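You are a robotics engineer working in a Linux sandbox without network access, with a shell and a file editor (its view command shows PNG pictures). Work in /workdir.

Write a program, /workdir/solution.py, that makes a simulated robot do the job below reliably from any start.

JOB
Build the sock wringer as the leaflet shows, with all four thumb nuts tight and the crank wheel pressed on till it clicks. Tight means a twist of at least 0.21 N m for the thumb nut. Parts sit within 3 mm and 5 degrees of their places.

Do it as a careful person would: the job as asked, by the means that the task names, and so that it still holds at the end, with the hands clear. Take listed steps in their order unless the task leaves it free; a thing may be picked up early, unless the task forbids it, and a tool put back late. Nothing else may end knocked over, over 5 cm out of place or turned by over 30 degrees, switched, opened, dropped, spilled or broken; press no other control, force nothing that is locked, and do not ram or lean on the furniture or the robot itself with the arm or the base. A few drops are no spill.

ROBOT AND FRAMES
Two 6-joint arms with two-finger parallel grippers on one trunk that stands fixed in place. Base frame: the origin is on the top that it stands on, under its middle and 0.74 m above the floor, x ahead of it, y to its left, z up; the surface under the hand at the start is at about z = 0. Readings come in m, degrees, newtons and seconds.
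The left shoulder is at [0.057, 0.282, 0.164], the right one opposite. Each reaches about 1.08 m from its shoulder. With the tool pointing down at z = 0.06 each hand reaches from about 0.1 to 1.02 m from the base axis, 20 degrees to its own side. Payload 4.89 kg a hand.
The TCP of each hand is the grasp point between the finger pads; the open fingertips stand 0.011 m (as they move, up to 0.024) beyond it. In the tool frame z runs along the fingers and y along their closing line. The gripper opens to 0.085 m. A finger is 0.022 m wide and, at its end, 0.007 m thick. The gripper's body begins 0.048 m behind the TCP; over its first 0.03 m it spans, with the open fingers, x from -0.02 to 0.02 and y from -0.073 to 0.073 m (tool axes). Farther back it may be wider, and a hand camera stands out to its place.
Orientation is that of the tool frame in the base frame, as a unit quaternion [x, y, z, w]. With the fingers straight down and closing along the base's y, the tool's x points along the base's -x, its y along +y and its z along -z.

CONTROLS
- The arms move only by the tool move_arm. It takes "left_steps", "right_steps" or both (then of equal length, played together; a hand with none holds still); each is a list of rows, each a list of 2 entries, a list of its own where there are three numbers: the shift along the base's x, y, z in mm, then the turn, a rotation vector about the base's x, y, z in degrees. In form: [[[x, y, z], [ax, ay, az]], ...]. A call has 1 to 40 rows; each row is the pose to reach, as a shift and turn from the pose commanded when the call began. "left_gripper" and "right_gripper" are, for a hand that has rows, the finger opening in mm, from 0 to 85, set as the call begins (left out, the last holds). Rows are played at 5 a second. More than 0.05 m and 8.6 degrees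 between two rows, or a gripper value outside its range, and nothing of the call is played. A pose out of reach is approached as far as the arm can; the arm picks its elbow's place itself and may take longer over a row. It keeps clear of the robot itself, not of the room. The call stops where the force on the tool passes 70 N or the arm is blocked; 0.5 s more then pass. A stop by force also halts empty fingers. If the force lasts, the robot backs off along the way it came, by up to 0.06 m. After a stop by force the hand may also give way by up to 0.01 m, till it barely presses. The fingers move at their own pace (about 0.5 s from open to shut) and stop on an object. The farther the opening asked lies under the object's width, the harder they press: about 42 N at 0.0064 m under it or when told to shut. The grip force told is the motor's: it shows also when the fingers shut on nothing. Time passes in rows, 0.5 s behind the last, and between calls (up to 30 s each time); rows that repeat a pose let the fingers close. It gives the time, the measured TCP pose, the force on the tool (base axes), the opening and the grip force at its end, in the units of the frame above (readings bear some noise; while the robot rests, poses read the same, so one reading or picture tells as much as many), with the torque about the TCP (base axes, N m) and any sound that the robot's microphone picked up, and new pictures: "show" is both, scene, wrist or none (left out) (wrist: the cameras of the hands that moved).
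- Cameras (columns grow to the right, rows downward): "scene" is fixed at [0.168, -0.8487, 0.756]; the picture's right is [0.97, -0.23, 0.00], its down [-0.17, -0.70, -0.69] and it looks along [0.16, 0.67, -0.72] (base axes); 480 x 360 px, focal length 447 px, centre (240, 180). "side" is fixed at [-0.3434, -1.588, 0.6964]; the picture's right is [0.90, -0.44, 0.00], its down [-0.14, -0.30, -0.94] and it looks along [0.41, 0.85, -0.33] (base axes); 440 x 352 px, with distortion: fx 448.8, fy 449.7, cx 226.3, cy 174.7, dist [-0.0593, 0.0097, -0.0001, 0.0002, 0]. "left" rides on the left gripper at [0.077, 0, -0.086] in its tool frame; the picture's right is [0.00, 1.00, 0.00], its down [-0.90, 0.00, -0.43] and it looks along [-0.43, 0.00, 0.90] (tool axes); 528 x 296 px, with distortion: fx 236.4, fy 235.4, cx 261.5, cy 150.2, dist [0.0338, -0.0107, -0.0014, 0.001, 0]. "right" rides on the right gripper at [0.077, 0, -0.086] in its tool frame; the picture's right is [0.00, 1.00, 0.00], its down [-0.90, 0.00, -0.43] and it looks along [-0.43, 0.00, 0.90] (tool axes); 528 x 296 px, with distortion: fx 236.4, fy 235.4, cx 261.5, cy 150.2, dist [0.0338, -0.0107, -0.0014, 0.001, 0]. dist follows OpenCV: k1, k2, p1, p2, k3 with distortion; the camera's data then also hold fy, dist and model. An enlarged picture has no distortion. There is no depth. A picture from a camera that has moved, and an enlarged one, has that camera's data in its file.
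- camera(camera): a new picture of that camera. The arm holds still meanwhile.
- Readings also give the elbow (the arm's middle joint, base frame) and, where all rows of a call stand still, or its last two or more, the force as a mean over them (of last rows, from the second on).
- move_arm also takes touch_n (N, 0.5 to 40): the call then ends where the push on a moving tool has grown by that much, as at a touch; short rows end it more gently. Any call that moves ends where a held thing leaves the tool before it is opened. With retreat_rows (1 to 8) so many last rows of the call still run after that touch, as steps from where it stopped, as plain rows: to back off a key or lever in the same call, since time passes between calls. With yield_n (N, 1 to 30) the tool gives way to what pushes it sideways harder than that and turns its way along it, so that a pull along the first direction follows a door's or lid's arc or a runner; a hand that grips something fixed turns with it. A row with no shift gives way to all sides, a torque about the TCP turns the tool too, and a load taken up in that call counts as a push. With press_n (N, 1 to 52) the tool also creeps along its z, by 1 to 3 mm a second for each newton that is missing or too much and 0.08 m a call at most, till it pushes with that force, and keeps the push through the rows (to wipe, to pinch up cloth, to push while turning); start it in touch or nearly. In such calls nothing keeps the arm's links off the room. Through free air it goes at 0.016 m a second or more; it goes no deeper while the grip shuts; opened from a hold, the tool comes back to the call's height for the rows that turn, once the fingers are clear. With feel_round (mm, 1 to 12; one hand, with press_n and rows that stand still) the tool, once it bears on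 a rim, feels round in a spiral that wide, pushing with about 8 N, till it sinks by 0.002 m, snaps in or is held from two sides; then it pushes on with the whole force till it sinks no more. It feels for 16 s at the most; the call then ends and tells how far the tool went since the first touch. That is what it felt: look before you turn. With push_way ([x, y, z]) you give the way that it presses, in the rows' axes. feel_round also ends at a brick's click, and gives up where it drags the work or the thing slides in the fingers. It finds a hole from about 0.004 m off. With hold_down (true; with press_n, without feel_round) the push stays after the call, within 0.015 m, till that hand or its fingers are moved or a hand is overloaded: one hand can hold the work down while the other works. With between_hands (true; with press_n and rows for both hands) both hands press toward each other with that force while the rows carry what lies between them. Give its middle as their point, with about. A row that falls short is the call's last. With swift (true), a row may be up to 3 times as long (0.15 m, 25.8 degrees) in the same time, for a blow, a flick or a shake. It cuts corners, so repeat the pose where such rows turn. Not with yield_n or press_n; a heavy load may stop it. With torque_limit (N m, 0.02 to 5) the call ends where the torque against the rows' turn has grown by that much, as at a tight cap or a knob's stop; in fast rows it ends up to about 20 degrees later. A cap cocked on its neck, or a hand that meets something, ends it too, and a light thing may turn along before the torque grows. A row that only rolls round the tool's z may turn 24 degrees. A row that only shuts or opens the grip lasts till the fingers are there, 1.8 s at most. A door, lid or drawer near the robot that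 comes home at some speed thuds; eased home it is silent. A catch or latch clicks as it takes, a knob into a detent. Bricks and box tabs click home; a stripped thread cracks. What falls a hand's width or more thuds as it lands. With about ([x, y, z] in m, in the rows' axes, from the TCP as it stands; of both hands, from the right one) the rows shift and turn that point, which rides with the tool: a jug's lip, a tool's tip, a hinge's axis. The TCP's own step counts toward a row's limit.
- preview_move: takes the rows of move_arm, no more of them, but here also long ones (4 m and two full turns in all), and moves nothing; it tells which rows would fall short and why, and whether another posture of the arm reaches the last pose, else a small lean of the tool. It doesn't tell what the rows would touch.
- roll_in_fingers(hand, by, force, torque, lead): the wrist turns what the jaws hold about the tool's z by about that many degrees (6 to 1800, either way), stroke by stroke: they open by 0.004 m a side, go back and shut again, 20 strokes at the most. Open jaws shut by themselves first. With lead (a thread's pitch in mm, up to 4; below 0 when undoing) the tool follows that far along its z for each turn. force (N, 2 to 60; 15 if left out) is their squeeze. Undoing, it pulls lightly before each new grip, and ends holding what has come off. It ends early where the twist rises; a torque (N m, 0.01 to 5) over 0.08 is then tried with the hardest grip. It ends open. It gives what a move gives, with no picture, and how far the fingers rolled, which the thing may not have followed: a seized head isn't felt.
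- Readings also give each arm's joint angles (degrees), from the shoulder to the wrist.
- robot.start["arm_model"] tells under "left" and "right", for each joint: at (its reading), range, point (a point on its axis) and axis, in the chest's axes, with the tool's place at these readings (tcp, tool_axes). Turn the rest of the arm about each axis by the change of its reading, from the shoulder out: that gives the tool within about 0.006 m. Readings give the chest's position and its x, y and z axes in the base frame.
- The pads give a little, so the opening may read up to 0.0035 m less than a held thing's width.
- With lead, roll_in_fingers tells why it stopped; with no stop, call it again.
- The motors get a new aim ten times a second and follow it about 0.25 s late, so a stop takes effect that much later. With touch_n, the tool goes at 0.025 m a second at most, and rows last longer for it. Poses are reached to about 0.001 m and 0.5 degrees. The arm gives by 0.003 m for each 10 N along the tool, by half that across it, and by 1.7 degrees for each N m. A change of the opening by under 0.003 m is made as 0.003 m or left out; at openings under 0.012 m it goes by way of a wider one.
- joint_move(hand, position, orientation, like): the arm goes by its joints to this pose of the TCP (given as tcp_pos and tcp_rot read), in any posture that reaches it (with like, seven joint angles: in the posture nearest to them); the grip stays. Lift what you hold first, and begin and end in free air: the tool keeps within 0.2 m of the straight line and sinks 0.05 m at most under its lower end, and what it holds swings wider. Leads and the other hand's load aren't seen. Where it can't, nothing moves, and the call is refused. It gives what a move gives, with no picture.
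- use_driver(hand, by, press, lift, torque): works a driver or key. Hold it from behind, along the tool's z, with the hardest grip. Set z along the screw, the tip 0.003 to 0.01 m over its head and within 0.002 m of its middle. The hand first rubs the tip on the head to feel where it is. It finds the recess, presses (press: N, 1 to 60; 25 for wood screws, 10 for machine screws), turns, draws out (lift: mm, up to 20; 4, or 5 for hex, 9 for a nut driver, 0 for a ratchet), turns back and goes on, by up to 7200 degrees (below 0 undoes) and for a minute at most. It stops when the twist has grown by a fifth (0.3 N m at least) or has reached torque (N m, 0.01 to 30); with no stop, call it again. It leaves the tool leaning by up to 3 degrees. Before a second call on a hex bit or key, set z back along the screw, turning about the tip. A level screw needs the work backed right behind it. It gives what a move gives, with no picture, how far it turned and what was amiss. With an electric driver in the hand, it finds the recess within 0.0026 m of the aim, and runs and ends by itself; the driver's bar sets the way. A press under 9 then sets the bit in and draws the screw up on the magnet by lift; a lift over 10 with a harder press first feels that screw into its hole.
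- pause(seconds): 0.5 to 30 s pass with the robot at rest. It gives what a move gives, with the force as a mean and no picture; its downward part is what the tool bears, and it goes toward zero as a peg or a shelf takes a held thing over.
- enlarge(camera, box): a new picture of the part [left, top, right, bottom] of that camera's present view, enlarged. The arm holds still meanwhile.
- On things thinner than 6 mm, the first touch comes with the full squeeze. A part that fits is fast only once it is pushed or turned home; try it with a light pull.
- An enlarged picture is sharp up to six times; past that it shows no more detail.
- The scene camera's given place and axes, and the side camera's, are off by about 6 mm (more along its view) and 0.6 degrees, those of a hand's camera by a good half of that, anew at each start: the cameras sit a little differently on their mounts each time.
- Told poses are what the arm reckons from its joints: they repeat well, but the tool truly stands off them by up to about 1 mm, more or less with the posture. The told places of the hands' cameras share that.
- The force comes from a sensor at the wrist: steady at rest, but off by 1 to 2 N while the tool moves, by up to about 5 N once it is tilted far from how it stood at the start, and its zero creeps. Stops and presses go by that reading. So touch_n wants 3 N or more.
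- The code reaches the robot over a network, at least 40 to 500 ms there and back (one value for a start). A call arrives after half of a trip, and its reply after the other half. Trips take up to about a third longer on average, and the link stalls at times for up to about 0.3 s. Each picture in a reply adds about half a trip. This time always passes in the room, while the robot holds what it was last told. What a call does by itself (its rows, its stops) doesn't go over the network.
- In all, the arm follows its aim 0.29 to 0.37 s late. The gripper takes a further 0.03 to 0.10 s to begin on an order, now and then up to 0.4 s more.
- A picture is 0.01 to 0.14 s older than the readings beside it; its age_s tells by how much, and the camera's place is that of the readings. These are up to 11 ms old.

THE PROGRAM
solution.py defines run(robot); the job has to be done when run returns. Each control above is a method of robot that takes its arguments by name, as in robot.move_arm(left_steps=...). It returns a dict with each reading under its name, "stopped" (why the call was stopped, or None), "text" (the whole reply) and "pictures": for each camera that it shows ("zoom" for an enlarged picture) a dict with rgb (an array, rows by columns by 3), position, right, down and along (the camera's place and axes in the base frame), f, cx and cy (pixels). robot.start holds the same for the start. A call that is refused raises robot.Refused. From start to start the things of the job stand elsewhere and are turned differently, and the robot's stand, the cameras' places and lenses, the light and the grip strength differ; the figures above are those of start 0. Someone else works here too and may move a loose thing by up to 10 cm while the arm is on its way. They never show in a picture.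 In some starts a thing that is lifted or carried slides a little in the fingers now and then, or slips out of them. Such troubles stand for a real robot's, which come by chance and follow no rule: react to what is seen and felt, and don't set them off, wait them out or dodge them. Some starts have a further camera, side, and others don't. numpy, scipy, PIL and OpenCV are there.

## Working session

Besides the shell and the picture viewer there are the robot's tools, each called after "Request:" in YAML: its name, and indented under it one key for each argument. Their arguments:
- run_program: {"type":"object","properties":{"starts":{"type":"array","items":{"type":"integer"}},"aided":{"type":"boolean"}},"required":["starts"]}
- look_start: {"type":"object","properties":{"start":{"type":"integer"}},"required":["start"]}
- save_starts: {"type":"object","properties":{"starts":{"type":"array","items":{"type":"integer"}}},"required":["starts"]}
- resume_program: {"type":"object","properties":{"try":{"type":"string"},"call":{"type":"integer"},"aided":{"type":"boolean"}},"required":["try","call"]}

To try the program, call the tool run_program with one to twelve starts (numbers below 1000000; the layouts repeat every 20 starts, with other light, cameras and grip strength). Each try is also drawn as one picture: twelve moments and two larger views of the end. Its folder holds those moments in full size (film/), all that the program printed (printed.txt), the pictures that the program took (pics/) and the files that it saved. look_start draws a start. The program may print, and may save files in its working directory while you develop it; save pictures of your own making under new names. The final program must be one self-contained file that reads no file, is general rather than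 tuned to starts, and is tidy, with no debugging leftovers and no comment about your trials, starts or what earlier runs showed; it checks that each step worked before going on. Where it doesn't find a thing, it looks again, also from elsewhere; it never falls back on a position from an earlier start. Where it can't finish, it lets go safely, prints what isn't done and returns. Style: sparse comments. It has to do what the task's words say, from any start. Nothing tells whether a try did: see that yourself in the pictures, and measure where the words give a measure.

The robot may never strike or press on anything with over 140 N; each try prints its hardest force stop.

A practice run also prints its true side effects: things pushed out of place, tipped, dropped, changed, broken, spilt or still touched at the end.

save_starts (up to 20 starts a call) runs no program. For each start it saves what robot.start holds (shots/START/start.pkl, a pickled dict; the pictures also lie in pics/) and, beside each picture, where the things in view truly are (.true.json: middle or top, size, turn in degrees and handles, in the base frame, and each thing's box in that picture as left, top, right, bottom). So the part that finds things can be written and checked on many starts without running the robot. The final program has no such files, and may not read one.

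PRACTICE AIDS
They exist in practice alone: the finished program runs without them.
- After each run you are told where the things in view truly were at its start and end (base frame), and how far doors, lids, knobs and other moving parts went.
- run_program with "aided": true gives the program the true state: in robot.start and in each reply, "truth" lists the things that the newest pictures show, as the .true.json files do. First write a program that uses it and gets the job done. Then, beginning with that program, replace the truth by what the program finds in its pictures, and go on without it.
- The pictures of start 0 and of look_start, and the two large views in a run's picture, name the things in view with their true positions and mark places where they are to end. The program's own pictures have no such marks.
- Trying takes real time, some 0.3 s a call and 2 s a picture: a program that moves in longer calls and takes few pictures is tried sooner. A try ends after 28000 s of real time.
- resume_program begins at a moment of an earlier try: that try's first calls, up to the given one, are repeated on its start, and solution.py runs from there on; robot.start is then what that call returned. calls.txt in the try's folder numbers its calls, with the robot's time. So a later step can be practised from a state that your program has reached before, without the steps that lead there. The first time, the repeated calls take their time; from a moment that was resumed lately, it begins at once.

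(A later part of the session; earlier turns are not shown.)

```bash
cd /workdir && cat src/c_fit.py src/d_find.py
```

```text
# ---------------------------------------------------------------- pictures and model fitting

def stitch(tiles):
    """One picture, with its focal length and centre, from enlargements taken from the same place."""
    f = min(tile["f"] for tile in tiles)
    maps = [np.array([[1, 0, 0.5 - t["cx"]], [0, 1, 0.5 - t["cy"]]]) * f / t["f"] for t in tiles]
    if len(tiles) == 1:
        return np.asarray(tiles[0]["rgb"]), f, -maps[0][:, 2]
    height, width = tiles[0]["rgb"].shape[:2]
    low = np.ceil(np.min([m[:, 2] for m in maps], 0))
    size = tuple(int(n) for n in np.max([m @ (width, height, 1) for m in maps], 0) - low)
    ramps = [np.minimum(np.arange(n), np.arange(n)[::-1]) + 0.01 for n in (height, width)]
    feather = np.minimum(np.minimum.outer(*ramps), 30).astype(np.float32)
    total, weight = 0, 0
    for tile, m in zip(tiles, maps):
        m[:, 2] -= low
        share = cv2.warpAffine(feather, m, size)[..., None] + 1e-6
        total = total + share * cv2.warpAffine(tile["rgb"], m, size, borderMode=cv2.BORDER_REPLICATE)
        weight = weight + share
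    return np.uint8(total / weight + 0.5), f, -low


def camera_pose(picture):
    return frame(np.array(picture["down"], float), picture["along"], picture["position"])


class View:
    """An undistorted picture with its camera; `covers` lists the (shape, pose) of the hand in it."""

    def __init__(self, tiles, mount, covers=()):
        self.rgb, self.f, self.centre = stitch(tiles)
        self.pose, self.mount = camera_pose(tiles[0]) @ mount, mount
        self.covers = list(covers)
        self.blurs = {}

    def tints(self):
        """Log red/green, log blue/green and log brightness against the picture's grey, and how far glare may pale them."""
        logs = np.log(self.blurred(1) + 6)
        tints = np.dstack([logs[..., 0] - logs[..., 1], logs[..., 2] - logs[..., 1], logs[..., 1]])
        some = tints[::5, ::5].reshape(-1, 3)
        grey = some[(np.abs(some[:, :2]) < 0.2).all(1)]
        glare = np.clip((self.blurred(1).max(-1) - 212) / 55, 0, 0.55)
        return np.dstack([tints - np.median(grey if len(grey) > 50 else some, axis=0), glare])

    @property
    def eye(self):
        return self.pose[:3, 3]

    def local(self, points):
        return (points - self.eye) @ self.pose[:3, :3]

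    def pixels(self, local):
        return self.centre + self.f * local[..., :2] / np.maximum(local[..., 2:], 1e-3)

    def project(self, points):
        return self.pixels(self.local(points))

    def ground(self, pixels, height):
        rays = np.column_stack([(pixels - self.centre) / self.f, np.ones(len(pixels))]) @ self.pose[:3, :3].T
        return self.eye + rays * ((height - self.eye[2]) / np.minimum(rays[:, 2], -1e-3))[:, None]

    def inside(self, pixels, margin=2):
        size = np.array(self.rgb.shape[1::-1])
        return ((pixels > margin) & (pixels < size - 1 - margin)).all(-1)

    def blurred(self, sigma):
        level = max(0, round(2 * np.log2(max(sigma, 0.7) / 0.7)))
        if level not in self.blurs:
            self.blurs[level] = cv2.GaussianBlur(self.rgb.astype(np.float32), (0, 0), 0.7 * 2 ** (level / 2))
        return self.blurs[level]

    def unhidden(self, points, others):
        keep = np.ones(len(points), bool)
        if not len(points):
            return keep
        middle = points.mean(0)
        size = np.linalg.norm(points - middle, axis=1).max()
        sight = self.eye - middle
        for shape, T in [*others, *self.covers]:
            along = np.clip((T[:3, 3] - middle) @ sight / (sight @ sight), 0, 1)
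            if np.linalg.norm(middle + along * sight - T[:3, 3]) < size + shape.reach:
                back = inv(T)
                keep &= ~shape.hides(apply(back, points), apply(back, self.eye), 0.4 * MM)
        return keep

    def edges(self, shape, T):
        """The edge points of a shape that face the camera: own frame, pixel, normal in the picture, weight."""
        own, tangents, weights = shape.edges(apply(inv(T), self.eye))
        points = apply(T, own)
        local = self.local(points)
        pixels = self.pixels(local)
        along = self.project(points + tangents @ T[:3, :3].T * MM) - pixels
        keep = (local[:, 2] > 0.02) & (np.linalg.norm(along, axis=1) > 0.15 * self.f * MM / np.abs(local[:, 2]))
        return own[keep], pixels[keep], unit(along[keep, ::-1] * (1, -1)), weights[keep]

    def outline(self, shape, T, others=()):
        """Those edge points that lie in the picture and behind nothing."""
        found = self.edges(shape, T)
        keep = self.inside(found[1])
        keep[keep] = self.unhidden(apply(T, found[0][keep]), others)
        return [part[keep] for part in found]

    def faces(self, shape, T):
        """Points on the faces of a shape that look towards the camera."""
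        sight = unit(apply(inv(T), self.eye) - shape.skin)
        return apply(T, shape.skin[np.sum(sight * shape.skin_normals, 1) > 0.35])


def sample(image, pixels):
    flat = pixels.reshape(len(pixels), -1, 2).astype(np.float32)
    values = cv2.remap(image, flat[..., 0], flat[..., 1], cv2.INTER_LINEAR, borderMode=cv2.BORDER_REPLICATE)
    return values.reshape(pixels.shape[:-1] + image.shape[2:])


def find_edges(view, pixels, normals, reach):
    """For each point the offset along its normal to the likeliest edge, and that edge's strength (0..1)."""
    step = max(0.6, reach / 7)
    count = max(3, int(np.ceil(reach / step))) + 2
    offsets = np.arange(-count, count + 1) * step
    tangents = normals[:, ::-1] * (1, -1)
    grid = (pixels[:, None, None] + offsets[None, :, None, None] * normals[:, None, None]
            + np.array([-1, 0, 1])[None, None, :, None] * max(1.5, step) * tangents[:, None, None])
    values = sample(view.blurred(0.8 * step), grid)
    profile = values.mean(2)
    slope = np.linalg.norm(profile[:, 2:] - profile[:, :-2], axis=-1) / max(1.0, 1.6 * min(step, 1.0))
    across = np.linalg.norm(values[:, 1:-1, 2] - values[:, 1:-1, 0], axis=-1) * step / max(1.5, step)
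    floor = 2.0 + 0.035 * profile[:, 1:-1].mean(-1)
    strength = slope ** 2 / (slope ** 2 + floor ** 2 + 2 * across ** 2)
    before, here, after = slope[:, :-2], slope[:, 1:-1], slope[:, 2:]
    peaks = (here >= before) & (here > after)
    nearness = np.exp(-0.5 * (offsets[2:-2] / max(0.8 * reach, 1.5)) ** 2)
    merit = peaks * strength[:, 1:-1] * (here + 1) ** 0.3 * nearness
    rows, best = np.arange(len(pixels)), merit.argmax(1)
    a, b, c = before[rows, best], here[rows, best], after[rows, best]
    fine = np.clip(0.5 * (a - c) / np.minimum(a - 2 * b + c, -1e-6), -0.5, 0.5)
    return offsets[2:-2][best] + fine * step, strength[:, 1:-1][rows, best] * peaks[rows, best]


def match(view, shape, T, others, reach):
    """Pairs the shape's edge points with edges of the picture, at most `reach` metres off."""
    own, pixels, normals, weights = view.outline(shape, T, others)
    if len(own) < 4:
        return None
    scale = view.f / np.median(view.local(apply(T, own))[:, 2])
    offsets, strength = find_edges(view, pixels, normals, reach * scale)
    return dict(view=view, own=own, normals=normals, goal=np.sum(pixels * normals, 1) + offsets,
                strength=strength, weights=weights, scale=scale)


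def misfit(m, T):
    """Residuals (m) of a match, with their slopes for a nudge of the shape."""
    view = m["view"]
    points = apply(T, m["own"])
    local = view.local(points)
    residuals = (np.sum(view.pixels(local) * m["normals"], 1) - m["goal"]) / m["scale"]
    g = np.column_stack([m["normals"], -np.sum(m["normals"] * local[:, :2], 1) / local[:, 2]])
    g = g * view.f / local[:, 2:] / m["scale"] @ view.pose[:3, :3].T
    return residuals, np.hstack([g, np.cross(points - T[:3, 3], g)])


def trust(m, residuals, reach):
    spread = max(0.35 * reach, 0.7 / m["scale"])
    noise = 0.1 * MM + 0.6 / m["scale"]
    shared = min(1.0, 30 / len(residuals))
    return shared * m["weights"] * m["strength"] / (1 + (residuals / spread) ** 2) ** 2 / noise ** 2


@dataclass
class Fit:
    pose: np.ndarray
    support: float = 0.0
    count: int = 0
    colour: float = 0.0

    @property
    def score(self):
        return self.support + 0.6 * self.colour


def stiffness(shifts, turns, axes=None):
    """A prior's weights from its spreads (mm, degrees) along the given axes."""
    spread = np.r_[np.broadcast_to(shifts, 3) * MM, np.radians(np.broadcast_to(turns, 3))]
    basis = np.kron(np.eye(2), np.eye(3) if axes is None else axes[:3, :3])
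    return basis @ np.diag(spread ** -2.0) @ basis.T


LOOSE = stiffness(3, 8)
FLAT = stiffness((5, 5, 0.03), (0.01, 0.01, 5))


def fit(shape, start, views, others=(), reaches=(3, 2, 1.2, 0.7, 0.5), prior=LOOSE):
    """Draws the shape's pose to the edges in the views, from coarse to fine."""
    T = start
    for reach in np.array(reaches) * MM:
        matches = [m for m in (match(v, shape, T, others, reach) for v in views) if m]
        for _ in range(3):
            H, b = prior.copy(), prior @ np.r_[T[:3, 3] - start[:3, 3], rotvec(T @ inv(start))]
            for m in matches:
                residuals, J = misfit(m, T)
                weighted = J.T * trust(m, residuals, reach)
                H += weighted @ J
                b += weighted @ residuals
            T = nudged(T, -np.linalg.solve(H, b))
    return judge(shape, T, views, others)


def judge(shape, T, views, others=()):
    """The share of the shape's visible edges that the pictures bear out."""
    good = total = count = 0
    for view in views:
        m = match(view, shape, T, others, 0.8 * MM)
        if m:
            residuals = misfit(m, T)[0]
            slack = 0.25 * MM + 0.5 / m["scale"]
            good += np.sum(m["weights"] * m["strength"] * np.exp(-0.5 * (residuals / slack) ** 2))
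            total += m["weights"].sum()
            count += len(residuals)
    return Fit(T, good / max(total, 8.0), count)
# ---------------------------------------------------------------- finding things

def likeness(kind, tints):
    middle, spread = np.float32(kind.tint)
    hue, off = middle * np.float32((1, 1, 0)), tints[..., :3] - middle
    pale = np.clip(-(off @ hue) / (hue @ hue + 0.01), 0, tints[..., 3])[..., None] * hue
    return np.exp(-0.7 * np.sum(((off + pale) / (spread - np.abs(pale) / 3)) ** 2, -1) ** 2)


def resting(shape, R, x, y, ground):
    return placed(R, (x, y, ground - (shape.cloud @ R[2, :3]).min()))


def edge_field(view, shrink):
    """Each pixel's edge strength, as a complex number that points at twice the edge's angle."""
    image = cv2.resize(view.rgb, None, fx=shrink, fy=shrink, interpolation=cv2.INTER_AREA)
    image = cv2.GaussianBlur(image.astype(np.float32), (0, 0), 0.8)
    slopes = cv2.Sobel(image, -1, 1, 0) / 4 + 1j * cv2.Sobel(image, -1, 0, 1) / 4
    edges = np.sum(slopes ** 2, -1)
    return (edges / (np.abs(edges) + (4 + 0.09 * image.mean(-1)) ** 2)).astype(np.complex64)


def search(kind, view, region, ground, others):
    """Slides the kind's outline over a region (low and high corner); gives (score, pose) of the peaks."""
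    shape, pad = kind.shape, 250
    grain = max(1.4 * MM, shape.reach / 35)
    middle = np.r_[np.mean(region, 0), 0]
    shrink = min(1.0, max(view.eye[2], view.local(middle)[2] * (np.ptp(region, axis=0).max() < 0.3)) / view.f / grain)
    edges = edge_field(view, shrink)
    tints = cv2.resize(view.tints, edges.shape[::-1], interpolation=cv2.INTER_AREA)
    colours = np.pad(likeness(kind, tints), pad)
    edges = np.pad(edges, pad)
    height, width = edges.shape
    step = 15 if shape.reach < 0.04 else 5
    rests = [[resting(shape, turn(EZ, yaw) @ turn(axis, tilt), 0, 0, 0) for yaw in np.arange(0, span, step) - span // 2]
             for axis, tilt, span in kind.rests]
    cell = min(44 * grain, 0.15)
    cells = [np.linspace(a, b, int(np.ceil((b - a) / cell)) * 2 + 1)[1::2] for a, b in zip(*region)]
    found = []
    for x, y in itertools.product(*cells):
        spot = np.array([x, y, ground(x, y)])
        top = spot + rests[0][0][:3, 3]
        corners = view.project(top + np.array([(1, 1, 0), (1, -1, 0), (-1, 1, 0), (-1, -1, 0)]) * cell / 2)
        if view.local(top)[2] < 0.05 or angle(view.eye - top, EZ) > 58 or not view.inside(corners, -20).any():
            continue
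        low, high = (np.clip(f(corners, 0) * shrink, -30, (width - 2 * pad + 30, height - 2 * pad + 30)).astype(int) + pad
                     for f in (np.min, np.max))
        if ndimage.uniform_filter(colours[low[1]:high[1] + 1, low[0]:high[0] + 1], 5).max() < 0.3:
            continue
        u, v = np.meshgrid(np.arange(low[0], high[0] + 1), np.arange(low[1], high[1] + 1))
        places = (v * width + u).ravel()[:, None]
        for turns in rests:
            scores = []
            for rest in turns:
                T = moved(rest, spot)
                centre = view.project(T[:3, 3])
                _, pixels, normals, weights = view.edges(shape, T)
                skip = len(pixels) // 70 + 1
                offsets = np.rint((pixels[::skip] - centre) * shrink).astype(int) @ (1, width)
                pattern = weights[::skip] * (normals[::skip] @ (1, -1j)) ** 2 / max(weights[::skip].sum(), 1)
                score = (edges.take(places + offsets, mode="clip") @ pattern.astype(np.complex64)).real
                faces = view.faces(shape, T)
                offsets = np.rint((view.project(faces[::len(faces) // 25 + 1]) - centre) * shrink).astype(int) @ (1, width)
                scores.append(score + 0.6 * colours.take(places + offsets, mode="clip").sum(1) / max(len(offsets), 1))
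            best = np.max(scores, 0).reshape(u.shape)
            for i in np.flatnonzero((best == ndimage.maximum_filter(best, 7)) & (best > 0.45)):
                rest = turns[np.argmax(np.array(scores)[:, i])]
                pixel = (np.array([[u.flat[i], v.flat[i]]]) - pad + 0.5) / shrink - 0.5
                at = view.ground(pixel, spot[2] + rest[2, 3])[0]
                at = view.ground(pixel, ground(*at[:2]) + rest[2, 3])[0]
                if view.unhidden(at[None] + (0, 0, 0.01), others)[0]:
                    found.append((best.flat[i], placed(rest, at)))
    return found


def rate(kind, fitted, views, others):
    """Adds to a fit how much of the thing's faces has the kind's colour."""
    shares = []
    for view in views:
        faces = view.faces(kind.shape, fitted.pose)
        faces = faces[view.inside(view.project(faces))]
        faces = faces[view.unhidden(faces, others)]
        if len(faces):
            shares.append(likeness(kind, sample(view.tints, view.project(faces)[None])[0]))
    fitted.colour = float(np.concatenate(shares).mean()) if shares else 0.0
    return fitted


def showing(views, T, shape):
    """The views that show a thing. Two cameras never quite agree, so only the better placed one counts."""
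    at = T[:3, 3]
    views = [v for v in views if v.local(at)[2] > 0.03 and v.inside(v.project(at), -0.5 * v.f * shape.reach / v.local(at)[2])]
    best = min(views, key=lambda v: angle(v.eye - at, EZ) + 60 * (not v.inside(v.project(at), 10)), default=None)
    return [v for v in views if v.mount is best.mount]


def spun(T, views):
    """The crank's pose, turned about its axis till its handle lies where the views show wood."""
    turns = [T @ turn(EZ, a) for a in range(0, 360, 6)]
    handles = np.array([apply(U, [(0.018, 0, z) for z in (0.01, 0.015, 0.02, 0.025)]) for U in turns])
    wood = sum(likeness(KINDS["block"], sample(v.tints, v.project(handles))).sum(1) for v in views)
    return turns[np.argmax(ndimage.gaussian_filter1d(wood, 1.5, mode="wrap"))] if views else T


def refine(kind, T, views, others, thorough=False):
    """The best fit near a rough pose; a thorough one also starts from tilted and turned poses."""
    shape, views = kind.shape, showing(views, T, kind.shape)
    coarse = max(1.0, shape.reach / 0.06)
    reaches = (4 * coarse, 2.5 * coarse, 1.5, 1, 0.6)
    if any(kind is KINDS[name] for name in FIXTURES):
        return rate(kind, fit(shape, T, views, others, (7 * coarse, *reaches), FLAT), views, others)
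    if kind is KINDS["crank"]:
        T = spun(fit(shape, spun(T, views), views, others, reaches).pose, views)
    best = rate(kind, fit(shape, T, views, others, reaches), views, others)
    if thorough:
        lean = 10 if shape.reach > 0.04 else 20
        starts = [moved(T, z * EZ) for z in (-0.004, 0.004)] + [T @ turn(axis, s * lean) for s in (-1, 1) for axis in np.eye(3)]
        for start in starts + [None] * (kind.flip is not None):
            start = best.pose @ kind.flip if start is None else start
            other = rate(kind, fit(shape, start, views, others, reaches), views, others)
            best = other if other.score > best.score + 0.01 else best
    return best


def overlap(shape, T, other, U):
    """Whether two things would share their room."""
    if distance(T, U) > shape.reach + other.reach:
        return False
    if shape.reach > other.reach:
        shape, T, other, U = other, U, shape, T
    return other.depth(apply(inv(U) @ T, 0.65 * shape.cloud[::2])).min() < 0


def detect(name, views, region, ground, others, count):
    """Up to `count` things of a kind in a region, the surest first."""
    kind = KINDS[name]
    hints = sorted((hint for v in views for hint in search(kind, v, region, ground, others)), key=lambda h: -h[0])
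    solid = [o for o in others if name in BOARDS or all(o[0] is not SHAPES[b] for b in BOARDS)]
    tried, fits = [], []
    for _, T in hints:
        if len(tried) >= 5 * count + (15 if name in BOARDS else 5):
            break
        near = [U for U in tried if distance(T, U) < 0.5 * kind.shape.reach]
        if len(near) >= 4 or any(angle(T[:3, 2], U[:3, 2]) < 20 and (kind.round or abs(T[:3, 0] @ U[:3, 0]) > 0.95)
                                 and distance(T, U) < 0.006 for U in near):
            continue
        if not any(overlap(kind.shape, T, *other) for other in solid):
            tried.append(T)
            fits.append(refine(kind, T, views, others))
    chosen = []
    for f in sorted(fits, key=lambda f: -f.support * f.count ** 0.5 if name in FIXTURES else -f.score):
        known = solid + [(kind.shape, g.pose) for g in chosen]
        if len(chosen) < count and not any(overlap(kind.shape, f.pose, *other) for other in known):
            chosen.append(f if f.support > 0.5 else refine(kind, f.pose, views, others, thorough=True))
    return chosen


class Evidence:
    """What a view shows of a kind of thing at one grain, for rating many poses at once."""

    def __init__(self, kind, view, middle, grain, others):
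        self.view, self.shrink = view, min(1.0, np.linalg.norm(view.eye - middle) / view.f / grain)
        edges = edge_field(view, self.shrink)
        colours = likeness(kind, cv2.resize(view.tints, edges.shape[::-1], interpolation=cv2.INTER_AREA))
        self.edges, self.colours = np.pad(edges, 1), np.pad(colours, 1)
        depths = np.full(self.colours.shape, np.inf)
        for shape, T in others:
            local = view.local(apply(T, shape.cloud))
            np.minimum.at(depths.ravel(), self.index(local), local[:, 2] * (shape is not kind.shape))
        self.depths = ndimage.minimum_filter(depths, 2 + (grain < 3 * MM))
        self.depths[[0, -1]] = self.depths[:, [0, -1]] = 0

    def index(self, local):
        height, width = self.colours.shape
        pixels = ((self.view.pixels(local) + 0.5) * self.shrink + 1).astype(int)
        return np.clip(pixels[..., 1], 0, height - 1) * width + np.clip(pixels[..., 0], 0, width - 1)

    def read(self, image, local, unseen):
        """The image at points of the camera's frame; `unseen` where a known thing is in front."""
        index = self.index(local)
        return np.where(local[..., 2] < self.depths.take(index), image.take(index), unseen)

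    def rate(self, shape, R, at):
        rows, lines, skin = (np.arange(len(a))[::len(a) // n + 1] for a, n in ((shape.rows, 50), (shape.outlines, 12), (shape.skin, 24)))
        density = len(shape.outlines) / max(len(lines), 1) * len(rows) / len(shape.rows)
        rows, lines, skin = shape.rows[rows], shape.outlines[lines], shape.skin[skin]
        sight = unit(np.einsum("nji,nj->ni", R, self.view.eye - at))
        aside = lines[:, 3:4] * unit(np.cross(EZ, sight))[:, None]
        own = np.concatenate([np.broadcast_to(rows[:, :3], (len(R), len(rows), 3)), lines[:, :3] + aside, lines[:, :3] - aside], 1)
        seen = np.maximum(sight @ rows[:, 6:9].T, sight @ rows[:, 9:12].T) > 0.06
        weights = np.hstack([seen * rows[:, 12], density * np.linalg.norm(sight[:, :2], axis=1)[:, None] * np.tile(lines[:, 5], 2)])
        to_camera, origin = R.swapaxes(1, 2) @ self.view.pose[:3, :3], self.view.local(at)[:, None]
        local = own @ to_camera + origin
        run = np.vstack([rows[:, 3:6], np.tile(EZ, (2 * len(lines), 1))]) @ to_camera
        run = (run[..., :2] - local[..., :2] * run[..., 2:] / local[..., 2:]) @ (1, 1j)
        agreement = -(self.read(self.edges, local, 0) * run.conj() ** 2).real / np.maximum(np.abs(run), 0.3) ** 2
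        return (weights * agreement).sum(1) / weights.sum(1) + 0.6 * self.read(self.colours, 0.8 * skin @ to_camera + origin, 0.2).mean(1)


def buried(shape, R, at, others):
    """For many poses, the share of a thing that would lie inside the table or other things."""
    core = 0.75 * shape.cloud[::len(shape.cloud) // 14] @ R.swapaxes(1, 2) + at[:, None]
    inside = core[..., 2] < 0
    for other, U in others:
        near = other.depth(apply(inv(U), at)) < shape.reach
        inside[near] |= other.depth(apply(inv(U), core[near])) < -2 * MM
    return inside.mean(1)


def locate(kind, views, box, others):
    """The best fit of a thing that may lie anyhow within a box: many random poses, each bettered by small trials."""
    shape, random = kind.shape, np.random.default_rng(0)
    coarse, middle = np.clip(shape.reach / 10, 2.5 * MM, 6 * MM), np.mean(box, 0)
    levels = [[Evidence(kind, view, middle, grain, others) for view in views] for grain in (coarse, coarse / 2)]

    def rating(level, R, at):
        return np.mean([evidence.rate(shape, R, at) for evidence in level], 0) - buried(shape, R, at, others)

    at = random.uniform(*box, (400000, 3))
    colours = np.array([e.read(e.colours, e.view.local(at), np.nan) for e in levels[0]])
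    odds = (np.nansum(colours, 0) / (np.isfinite(colours).sum(0) + 0.3)) ** 4 + 1e-9
    at = at[random.choice(len(at), 40000, p=odds / odds.sum())]
    turns = Rotation.from_rotvec(np.outer(random.uniform(0, 2 * np.pi, len(at)), EZ))
    rests = np.array([turn(axis, degrees)[:3, :3] for axis, degrees, _ in kind.rests])
    R = turns.as_matrix() @ rests[random.integers(len(rests), size=len(at))]
    R[::2] = Rotation.from_quat(random.normal(size=(len(at) // 2, 4))).as_matrix()
    scores = np.concatenate([rating(levels[0], *part) for part in zip(np.split(R, 8), np.split(at, 8))])
    radii = np.array([np.linalg.norm(np.delete(shape.cloud, k, 1), axis=1).max() for k in range(3)])
    for level, count, step in ((levels[0], 500, coarse), (levels[1], 80, coarse / 2)):
        order = np.argsort(-scores)
        cells = np.column_stack([at[order] // (3 * step), np.rint(1.4 * R[order, :, 2] * np.sign(R[order, 2, 2:]))])
        keep = order[np.sort(np.unique(cells, axis=0, return_index=True)[1])[:count]]
        R, at, each = R[keep], at[keep], np.arange(len(keep))
        for spread in step * np.geomspace(1.2, 0.3, 12):
            trials = random.normal(size=(len(keep), 12, 6)) * spread * (np.arange(12) > 0)[:, None]
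            trials[:, 10:, 5] *= radii[2] / spread
            turns = Rotation.from_rotvec(trials[..., 3:].reshape(-1, 3) / radii).as_matrix()
            R, at = np.repeat(R, 12, 0) @ turns, np.repeat(at, 12, 0) + trials[..., :3].reshape(-1, 3)
            scores = rating(level, R, at)
            best = 12 * each + scores.reshape(-1, 12).argmax(1)
            R, at, scores = R[best], at[best], scores[best]
    fits = sorted((refine(kind, pose(R[i], at[i]), views, others) for i in np.argsort(-scores)[:10]), key=lambda f: -f.score)
    fits = [refine(kind, f.pose, views, others, thorough=True) for f in fits[:3]]
    clear = [f for f in fits if buried(shape, f.pose[None, :3, :3], f.pose[None, :3, 3], others)[0] < 0.2]
    return max(clear, key=lambda f: f.score, default=Fit(np.eye(4)))
```

```bash
cd /workdir && cat src/e_arm.py
```

```text
# ---------------------------------------------------------------- the arms and hands

UPPER_ARM, FOREARM, WRIST_LINK, WRIST_ASIDE, SHOULDER_ASIDE, TOOL_LENGTH = 0.425, 0.392, 0.1, 0.134, 0.138, 0.242
FLIP = np.diag([-1.0, 1.0, -1.0])


def fingertip(opening):
    """How far the fingertips stand beyond the TCP."""
    return (-32.5 + np.sqrt(57.15 ** 2 - (opening / MM / 2 - 5.2) ** 2)) * MM


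@functools.cache
def hand_shape(opening_mm, bare=False):
    """The gripper in its tool frame; the bare one is only the fingers."""
    half, tip = opening_mm / 2, fingertip(opening_mm * MM) / MM
    spans = []
    for s in (-1, 1):
        spans += [(-11, 11, s * half, s * (half + 7), tip - 38, tip),
                  (-10, 10, s * half, s * (half + 13), tip - 40, tip - 4),
                  (-19, 19, s * half, s * (half + 18), tip - 60, tip - 35),
                  (-15, 15, s * (half + 10), s * (half + 25), tip - 72, tip - 41),
                  (-15, 15, s * (half + 25), s * max(half + 34, 50), tip - 72, tip - 45)]
    if not bare:
        spans += [(-20, 20, -63 - 0.3 * half, 63 + 0.3 * half, -101, -46), (-57, -30, -17, 17, -123, -79),
                  (62, 100, -16, 16, -118, -79), (36, 72, -7, 7, -129, -100)]
    shape = Shape(1)
    for span in np.reshape(spans, (-1, 3, 2)):
        shape.box(span.mean(1), np.ptp(span, axis=1), edges=False, skin=False)
    if not bare:
        shape.drum(0, 0, -190, -99, 39, rims=(False, False), skin=False, sides=False)
    return shape.done(9 * MM)


def make_pads():
    """The edges of the wide open finger pads that the hand's camera sees."""
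    s = Shape(1.5)
    rear, tip = -26.4, 11.1
    for side in (-1, 1):
        inner, seam, outer = side * 42.55, side * 44.03, side * 49.08
        s.box((0, (inner + outer) / 2, (rear + tip) / 2), (22, 6.5, tip - rear), edges=False, skin=False)
        for x, y, normal in ((11, inner, EX), (11, seam, EX), (11, outer, EX), (-11, inner, -side * EY)):
            s.line((x, y, rear + 1), (x, y, tip - 5), normal)
        s.line((-10, inner, rear), (10, inner, rear), -side * EY)
        s.line((11, seam + side / 2, rear), (11, outer - side / 2, rear), EX, weight=3)
        s.line((11, inner + side / 2, tip), (11, outer - side / 2, tip), EX, EZ, weight=3, fillet=5)
    return s.done()


PADS = make_pads()


def find_pads(view, tool):
    """Fits the pads to a view whose camera may sit some millimetres off its told place."""
    best = Fit(tool)
    for span, count, reaches in ((5, 4, (2.5, 1.5, 0.8, 0.4)), (1.4, 3, (1, 0.6, 0.4))):
        grid = itertools.product(np.linspace(-span, span, count) * MM, repeat=3)
        starts = [moved(best.pose, view.pose[:3, :3] @ step) for step in grid]
        best = max((fit(PADS, T, [view], (), reaches, stiffness(3, 0.3)) for T in starts), key=lambda f: f.support)
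    return fit(PADS, best.pose, [view], (), (0.5, 0.3, 0.3), stiffness(20, 2))


class Kinematics:
    """One six-joint arm with its elbow up. Joint angles are in degrees, from the shoulder out."""

    def __init__(self, start, name):
        model = start["arm_model"][name]
        self.side = 1 if name == "left" else -1
        self.shoulder = np.array(start["chest position"]) + model["point"][0]
        self.limits = np.delete(np.array(model["range"], float), 2, axis=0) + (3, -3)

    def chain(self, q):
        """Forward and inward directions, elbow, forearm's end, wrist centre and tool pose."""
        swing = turn(EZ, -self.side * q[0])[:3, :3]
        ahead, inward = swing[:, 0], -self.side * swing[:, 1]
        a, b, pitch = np.radians([q[1], q[1] + q[2], q[1] + q[2] - q[3]])
        elbow = self.shoulder + UPPER_ARM * (np.sin(a) * ahead + np.cos(a) * EZ)
        end = elbow + FOREARM * (np.sin(b) * ahead + np.cos(b) * EZ)
        wrist = end + WRIST_LINK * (np.cos(pitch) * ahead - np.sin(pitch) * EZ) + WRIST_ASIDE * inward
        R = (swing @ rotation(pitch * EY) @ rotation(self.side * np.radians(q[4] - 90) * EX)
             @ rotation(self.side * np.radians(q[5]) * EZ) @ FLIP)
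        return inward, elbow, end, wrist, pose(R, wrist + TOOL_LENGTH * R[:, 2])

    def tool(self, q):
        return self.chain(q)[-1]

    def joints(self, T):
        """The joint angles for a tool pose, or None where it is out of reach."""
        wrist = T[:3, 3] - TOOL_LENGTH * T[:3, 2] - self.shoulder
        square = wrist[0] ** 2 + wrist[1] ** 2 - WRIST_ASIDE ** 2
        if square < 0.07 ** 2:
            return None
        swing = np.arctan2(wrist[1], wrist[0]) + self.side * np.arctan2(WRIST_ASIDE, np.sqrt(square))
        R = rotation(-swing * EZ) @ T[:3, :3] @ FLIP
        pitch, lean, roll = np.arctan2(R[0, 2], R[2, 2]), -np.arcsin(np.clip(R[1, 2], -1, 1)), np.arctan2(R[1, 0], R[1, 1])
        ahead, up = np.sqrt(square) - WRIST_LINK * np.cos(pitch), wrist[2] + WRIST_LINK * np.sin(pitch)
        cosine = (ahead ** 2 + up ** 2 - UPPER_ARM ** 2 - FOREARM ** 2) / (2 * UPPER_ARM * FOREARM)
        if abs(cosine) > 0.97 or abs(lean) > np.radians(68):
            return None
        bend = np.arccos(cosine)
        rise = np.arctan2(ahead, up) - np.arctan2(FOREARM * np.sin(bend), UPPER_ARM + FOREARM * cosine)
        q = np.degrees([-self.side * swing, rise, bend, rise + bend - pitch, np.pi / 2 + self.side * lean, self.side * roll])
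        return q if ((q > self.limits[:, 0]) & (q < self.limits[:, 1])).all() else None

    def links(self, q):
        """The arm as capsules (two ends and a radius), from the pedestal to the hand camera."""
        inward, elbow, end, wrist, T = self.chain(q)
        shoulder, aside = self.shoulder, SHOULDER_ASIDE * inward
        on_tool = apply(T, [(0, 0, -0.12), (0, -0.05, -0.07), (0, 0.05, -0.07), (0, 0, -0.03), (0, 0, 0),
                            (-0.035, 0, -0.1), (0.085, 0, -0.1)])
        capsules = [(shoulder * (1, 1, 0), shoulder, 0.075), (shoulder, shoulder + 1.15 * aside, 0.062),
                    (shoulder + aside, elbow + aside, 0.052), (elbow, elbow + 1.1 * aside, 0.058),
                    (elbow, end, 0.042), (end - 0.02 * inward, end + WRIST_ASIDE * inward, 0.042),
                    (end + WRIST_ASIDE * inward, wrist, 0.042), (wrist - 0.02 * T[:3, 2], on_tool[0], 0.042),
                    (on_tool[1], on_tool[2], 0.036), (on_tool[3], on_tool[4], 0.035), (on_tool[5], on_tool[6], 0.028)]
        return np.array([[*a, *b, r] for a, b, r in capsules])


def gaps(first, second):
    """The gaps between all capsules of one set and all of another."""
    a, u = first[:, None, :3], first[:, None, 3:6] - first[:, None, :3]
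    b, v = second[None, :, :3], second[None, :, 3:6] - second[None, :, :3]
    uu, vv, uv = (u * u).sum(-1), (v * v).sum(-1), (u * v).sum(-1)
    ud, vd = (u * (b - a)).sum(-1), (v * (b - a)).sum(-1)
    s = np.clip((ud * vv - vd * uv) / np.maximum(uu * vv - uv ** 2, 1e-12), 0, 1)
    t = np.clip((s * uv - vd) / vv, 0, 1)
    s = np.clip((t * uv + ud) / uu, 0, 1)
    return np.linalg.norm(a + s[..., None] * u - b - t[..., None] * v, axis=-1) - first[:, 6:] - second[:, 6]


POST = np.array([[-0.07, 0, 0.09, 0.06, 0, 0.09, 0.04], [0, 0, 0, 0, 0, 0.07, 0.055], [0, 0, 0.12, -0.17, 0, 0.8, 0.03]])
PARKS = [np.array([swing, -10, 95, 85, 90, 0.0]) for swing in (-40, -5, -75, -110)]


def body_gap(links):
    """The room between an arm and the trunk or its own shoulder; below zero the robot may refuse the pose."""
    return min(gaps(links[2:], POST).min() - 0.022, gaps(links[:3], links[5:]).min() - 0.032)


def clear_of_arm(links, other):
    return gaps(links[2:], other).min() > 0.04 and gaps(links[1:2], other[2:]).min() > 0.04


class Blocked(Failure):
    """A move fell short or met something."""


class Arm(Kinematics):
    """Moves one arm and takes its pictures. Both arms share the newest readings and what was heard."""

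    def __init__(self, robot, name, readings, sounds):
        super().__init__(robot.start, name)
        self.robot, self.name, self.readings, self.sounds = robot, name, readings, sounds
        picture = robot.start["pictures"][name]
        self.camera = inv(self.pose) @ camera_pose(picture)
        self.lens = picture["f"], np.array([picture["cx"], picture["cy"]]), np.array(picture["rgb"].shape[1::-1])
        self.mount, self.aim = np.eye(4), self.pose
        self.other, self.held, self.hold, self.taken, self.engaged = None, None, None, None, False

    def read(self, what):
        return np.array(self.readings[f"{self.name}_{what}"])

    @property
    def pose(self):
        return pose(Rotation.from_quat(self.read("tcp_rot")).as_matrix(), self.read("tcp_pos"))

    @property
    def angles(self):
        return np.delete(self.read("joint angles"), 2)

    @property
    def opening(self):
        return float(np.clip(self.read("opening"), 0, 0.085))

    @property
    def holding(self):
        return self.read("grasp_force") > 5 and self.opening > self.taken[1].grasp.width - 5 * MM

    def call(self, control, **arguments):
        try:
            reply = getattr(self.robot, control)(**arguments)
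        except self.robot.Refused as refusal:
            raise Blocked(str(refusal)) from None
        self.readings.update(reply)
        self.sounds.add(str(reply.get("heard")))
        if self.held:
            self.held.pose = self.pose @ self.hold
        return reply

    def rows(self, poses):
        return [[list((T[:3, 3] - self.aim[:3, 3]) / MM), list(np.degrees(rotvec(T @ inv(self.aim))))] for T in poses]

    def play(self, poses, opening=None, **options):
        """Plays the poses as rows. Tells whether a touch, or another stop that was asked for, ended them."""
        if opening is not None:
            options[f"{self.name}_gripper"] = float(np.clip(opening / MM, 0, 85))
        while poses:
            count = next((i for i, T in enumerate(poses) if i == 40 or twist(T, self.aim) > 150), len(poses))
            reply = self.call("move_arm", **{f"{self.name}_steps": self.rows(poses[:count])}, **options)
            start, self.aim, poses = self.aim, poses[count - 1], poses[count:]
            if "on the row's line" in reply["text"]:
                way = self.aim[:3, 3] - start[:3, 3]
                self.aim = blend(start, self.aim, (self.pose - start)[:3, 3] @ way / max(way @ way, 1e-12))
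            elif reply["stopped"] or "out of reach" in reply["text"] or "press_n" in options:
                self.aim = self.pose
            options.pop(f"{self.name}_gripper", None)
            if "left the tool" in reply["text"] and (self.held or self.other.held):
                raise Failure("the part slipped out of the fingers")
            if "out of reach" in reply["text"]:
                raise Blocked("a pose was out of reach")
            if reply["stopped"]:
                if not options:
                    raise Blocked(reply["stopped"])
                return True
        return False

    def follow(self, path, opening=None, speed=1.0):
        """Follows a finely spaced path, easing in and out."""
        path = [self.aim, *path]
        steps = [max(distance(A, B) / 0.045, twist(A, B) / 7.8, 1e-6) for A, B in zip(path, path[1:])]
        marks = np.r_[0, np.cumsum(steps)]
        count = int(np.ceil(marks[-1] / speed)) + 2
        paces = np.minimum(np.minimum(np.arange(1, count + 1), np.arange(count, 0, -1)) / 3, 1)
        places = np.interp(np.cumsum(paces) / paces.sum() * marks[-1], marks, np.arange(len(path)))
        poses = [blend(path[int(p)], path[min(int(p) + 1, len(path) - 1)], p % 1) for p in places]
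        self.play(poses + poses[-1:], opening)

    def go(self, T, opening=None, speed=1.0):
        self.follow([T], opening, speed)

    def align(self, T):
        """Goes to a pose close by and takes out any error that is more than the joints' play."""
        self.go(T)
        if distance(self.pose, T) > 0.7 * MM or twist(self.pose, T) > 0.6:
            self.aim = self.pose if twist(self.pose, T) > 0.6 else placed(self.aim, self.pose[:3, 3])
            self.go(T)

    def probe(self, by, force, step=2 * MM):
        """Shifts the tool in short rows. Tells whether it touched something on the way."""
        count = int(np.linalg.norm(by) / step) + 1
        return self.play([moved(self.aim, by * (i + 1) / count) for i in range(count)], touch_n=force)

    def press(self, way, force, **options):
        self.play([self.aim] * 3, press_n=force, push_way=[float(v) for v in way], **options)

    def roll(self, degrees, torque):
        """Turns a nut stroke by stroke, following its thread. Gives how far, and whether the torque was reached."""
        reply = self.call("roll_in_fingers", hand=self.name, by=degrees, force=15, torque=torque, lead=int(np.sign(degrees)))
        self.aim = self.pose
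        return reply["fingers rolled"], "torque" in (reply["stopped"] or "")

    def withdraw(self, opening, length=0.1):
        """Opens the fingers and draws the hand back along them."""
        self.held, self.engaged = None, False
        self.grip(opening)
        self.go(self.aim @ shift(z=-length), speed=0.5)

    def reaches(self, T):
        rows = self.rows([T @ shift(z=-back) for back in (0.1, 0.05, 0.02, 0)])
        return "fall short" not in self.robot.preview_move(**{f"{self.name}_steps": rows})["text"]

    def grip(self, opening):
        self.play([self.aim] * 3, opening)

    def look(self, points, density):
        """A view of the points with about that many pixels to the millimetre."""
        self.call("pause", seconds=0.5)
        f, centre, size = self.lens
        local = apply(inv(self.pose @ self.camera @ self.mount), points)
        pixels = centre + f * local[:, :2] / np.maximum(local[:, 2:], 0.02)
        low, high = np.clip(pixels.min(0) - 5, 0, size - 20), np.clip(pixels.max(0) + 5, 20, size)
        tile = size / np.clip(density / MM * np.median(local[:, 2]) / f, 1, 6)
        counts = np.maximum(np.ceil((high - low - 0.25 * tile) / (0.9 * tile)), 1)
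        tile = size * np.clip(np.max((high - low) / (0.9 * counts + 0.1) / size), 1 / 6, 1)
        tiles = []
        for index in itertools.product(*[np.arange(n) - (n - 1) / 2 for n in counts]):
            corner = np.clip((low + high - tile) / 2 + 0.9 * tile * index, 0, size - tile)
            box = [int(round(v)) for v in (*corner, *(corner + tile))]
            tiles.append(self.robot.enlarge(camera=self.name, box=box)["pictures"]["zoom"])
        covers = [(hand_shape(round(self.opening / MM), True), self.pose)]
        return View(tiles, self.mount, covers)

    def calibrate(self):
        """Learns how the camera sits on its mount from a view of the open fingers."""
        self.mount = np.eye(4)
        view = self.look(apply(self.pose, PADS.cloud * 1.1), 4.5)
        view.covers = []
        pads = find_pads(view, self.pose)
        if pads.support > 0.6:
            self.mount = inv(view.pose) @ self.pose @ inv(pads.pose) @ view.pose
        return pads.support > 0.6
```

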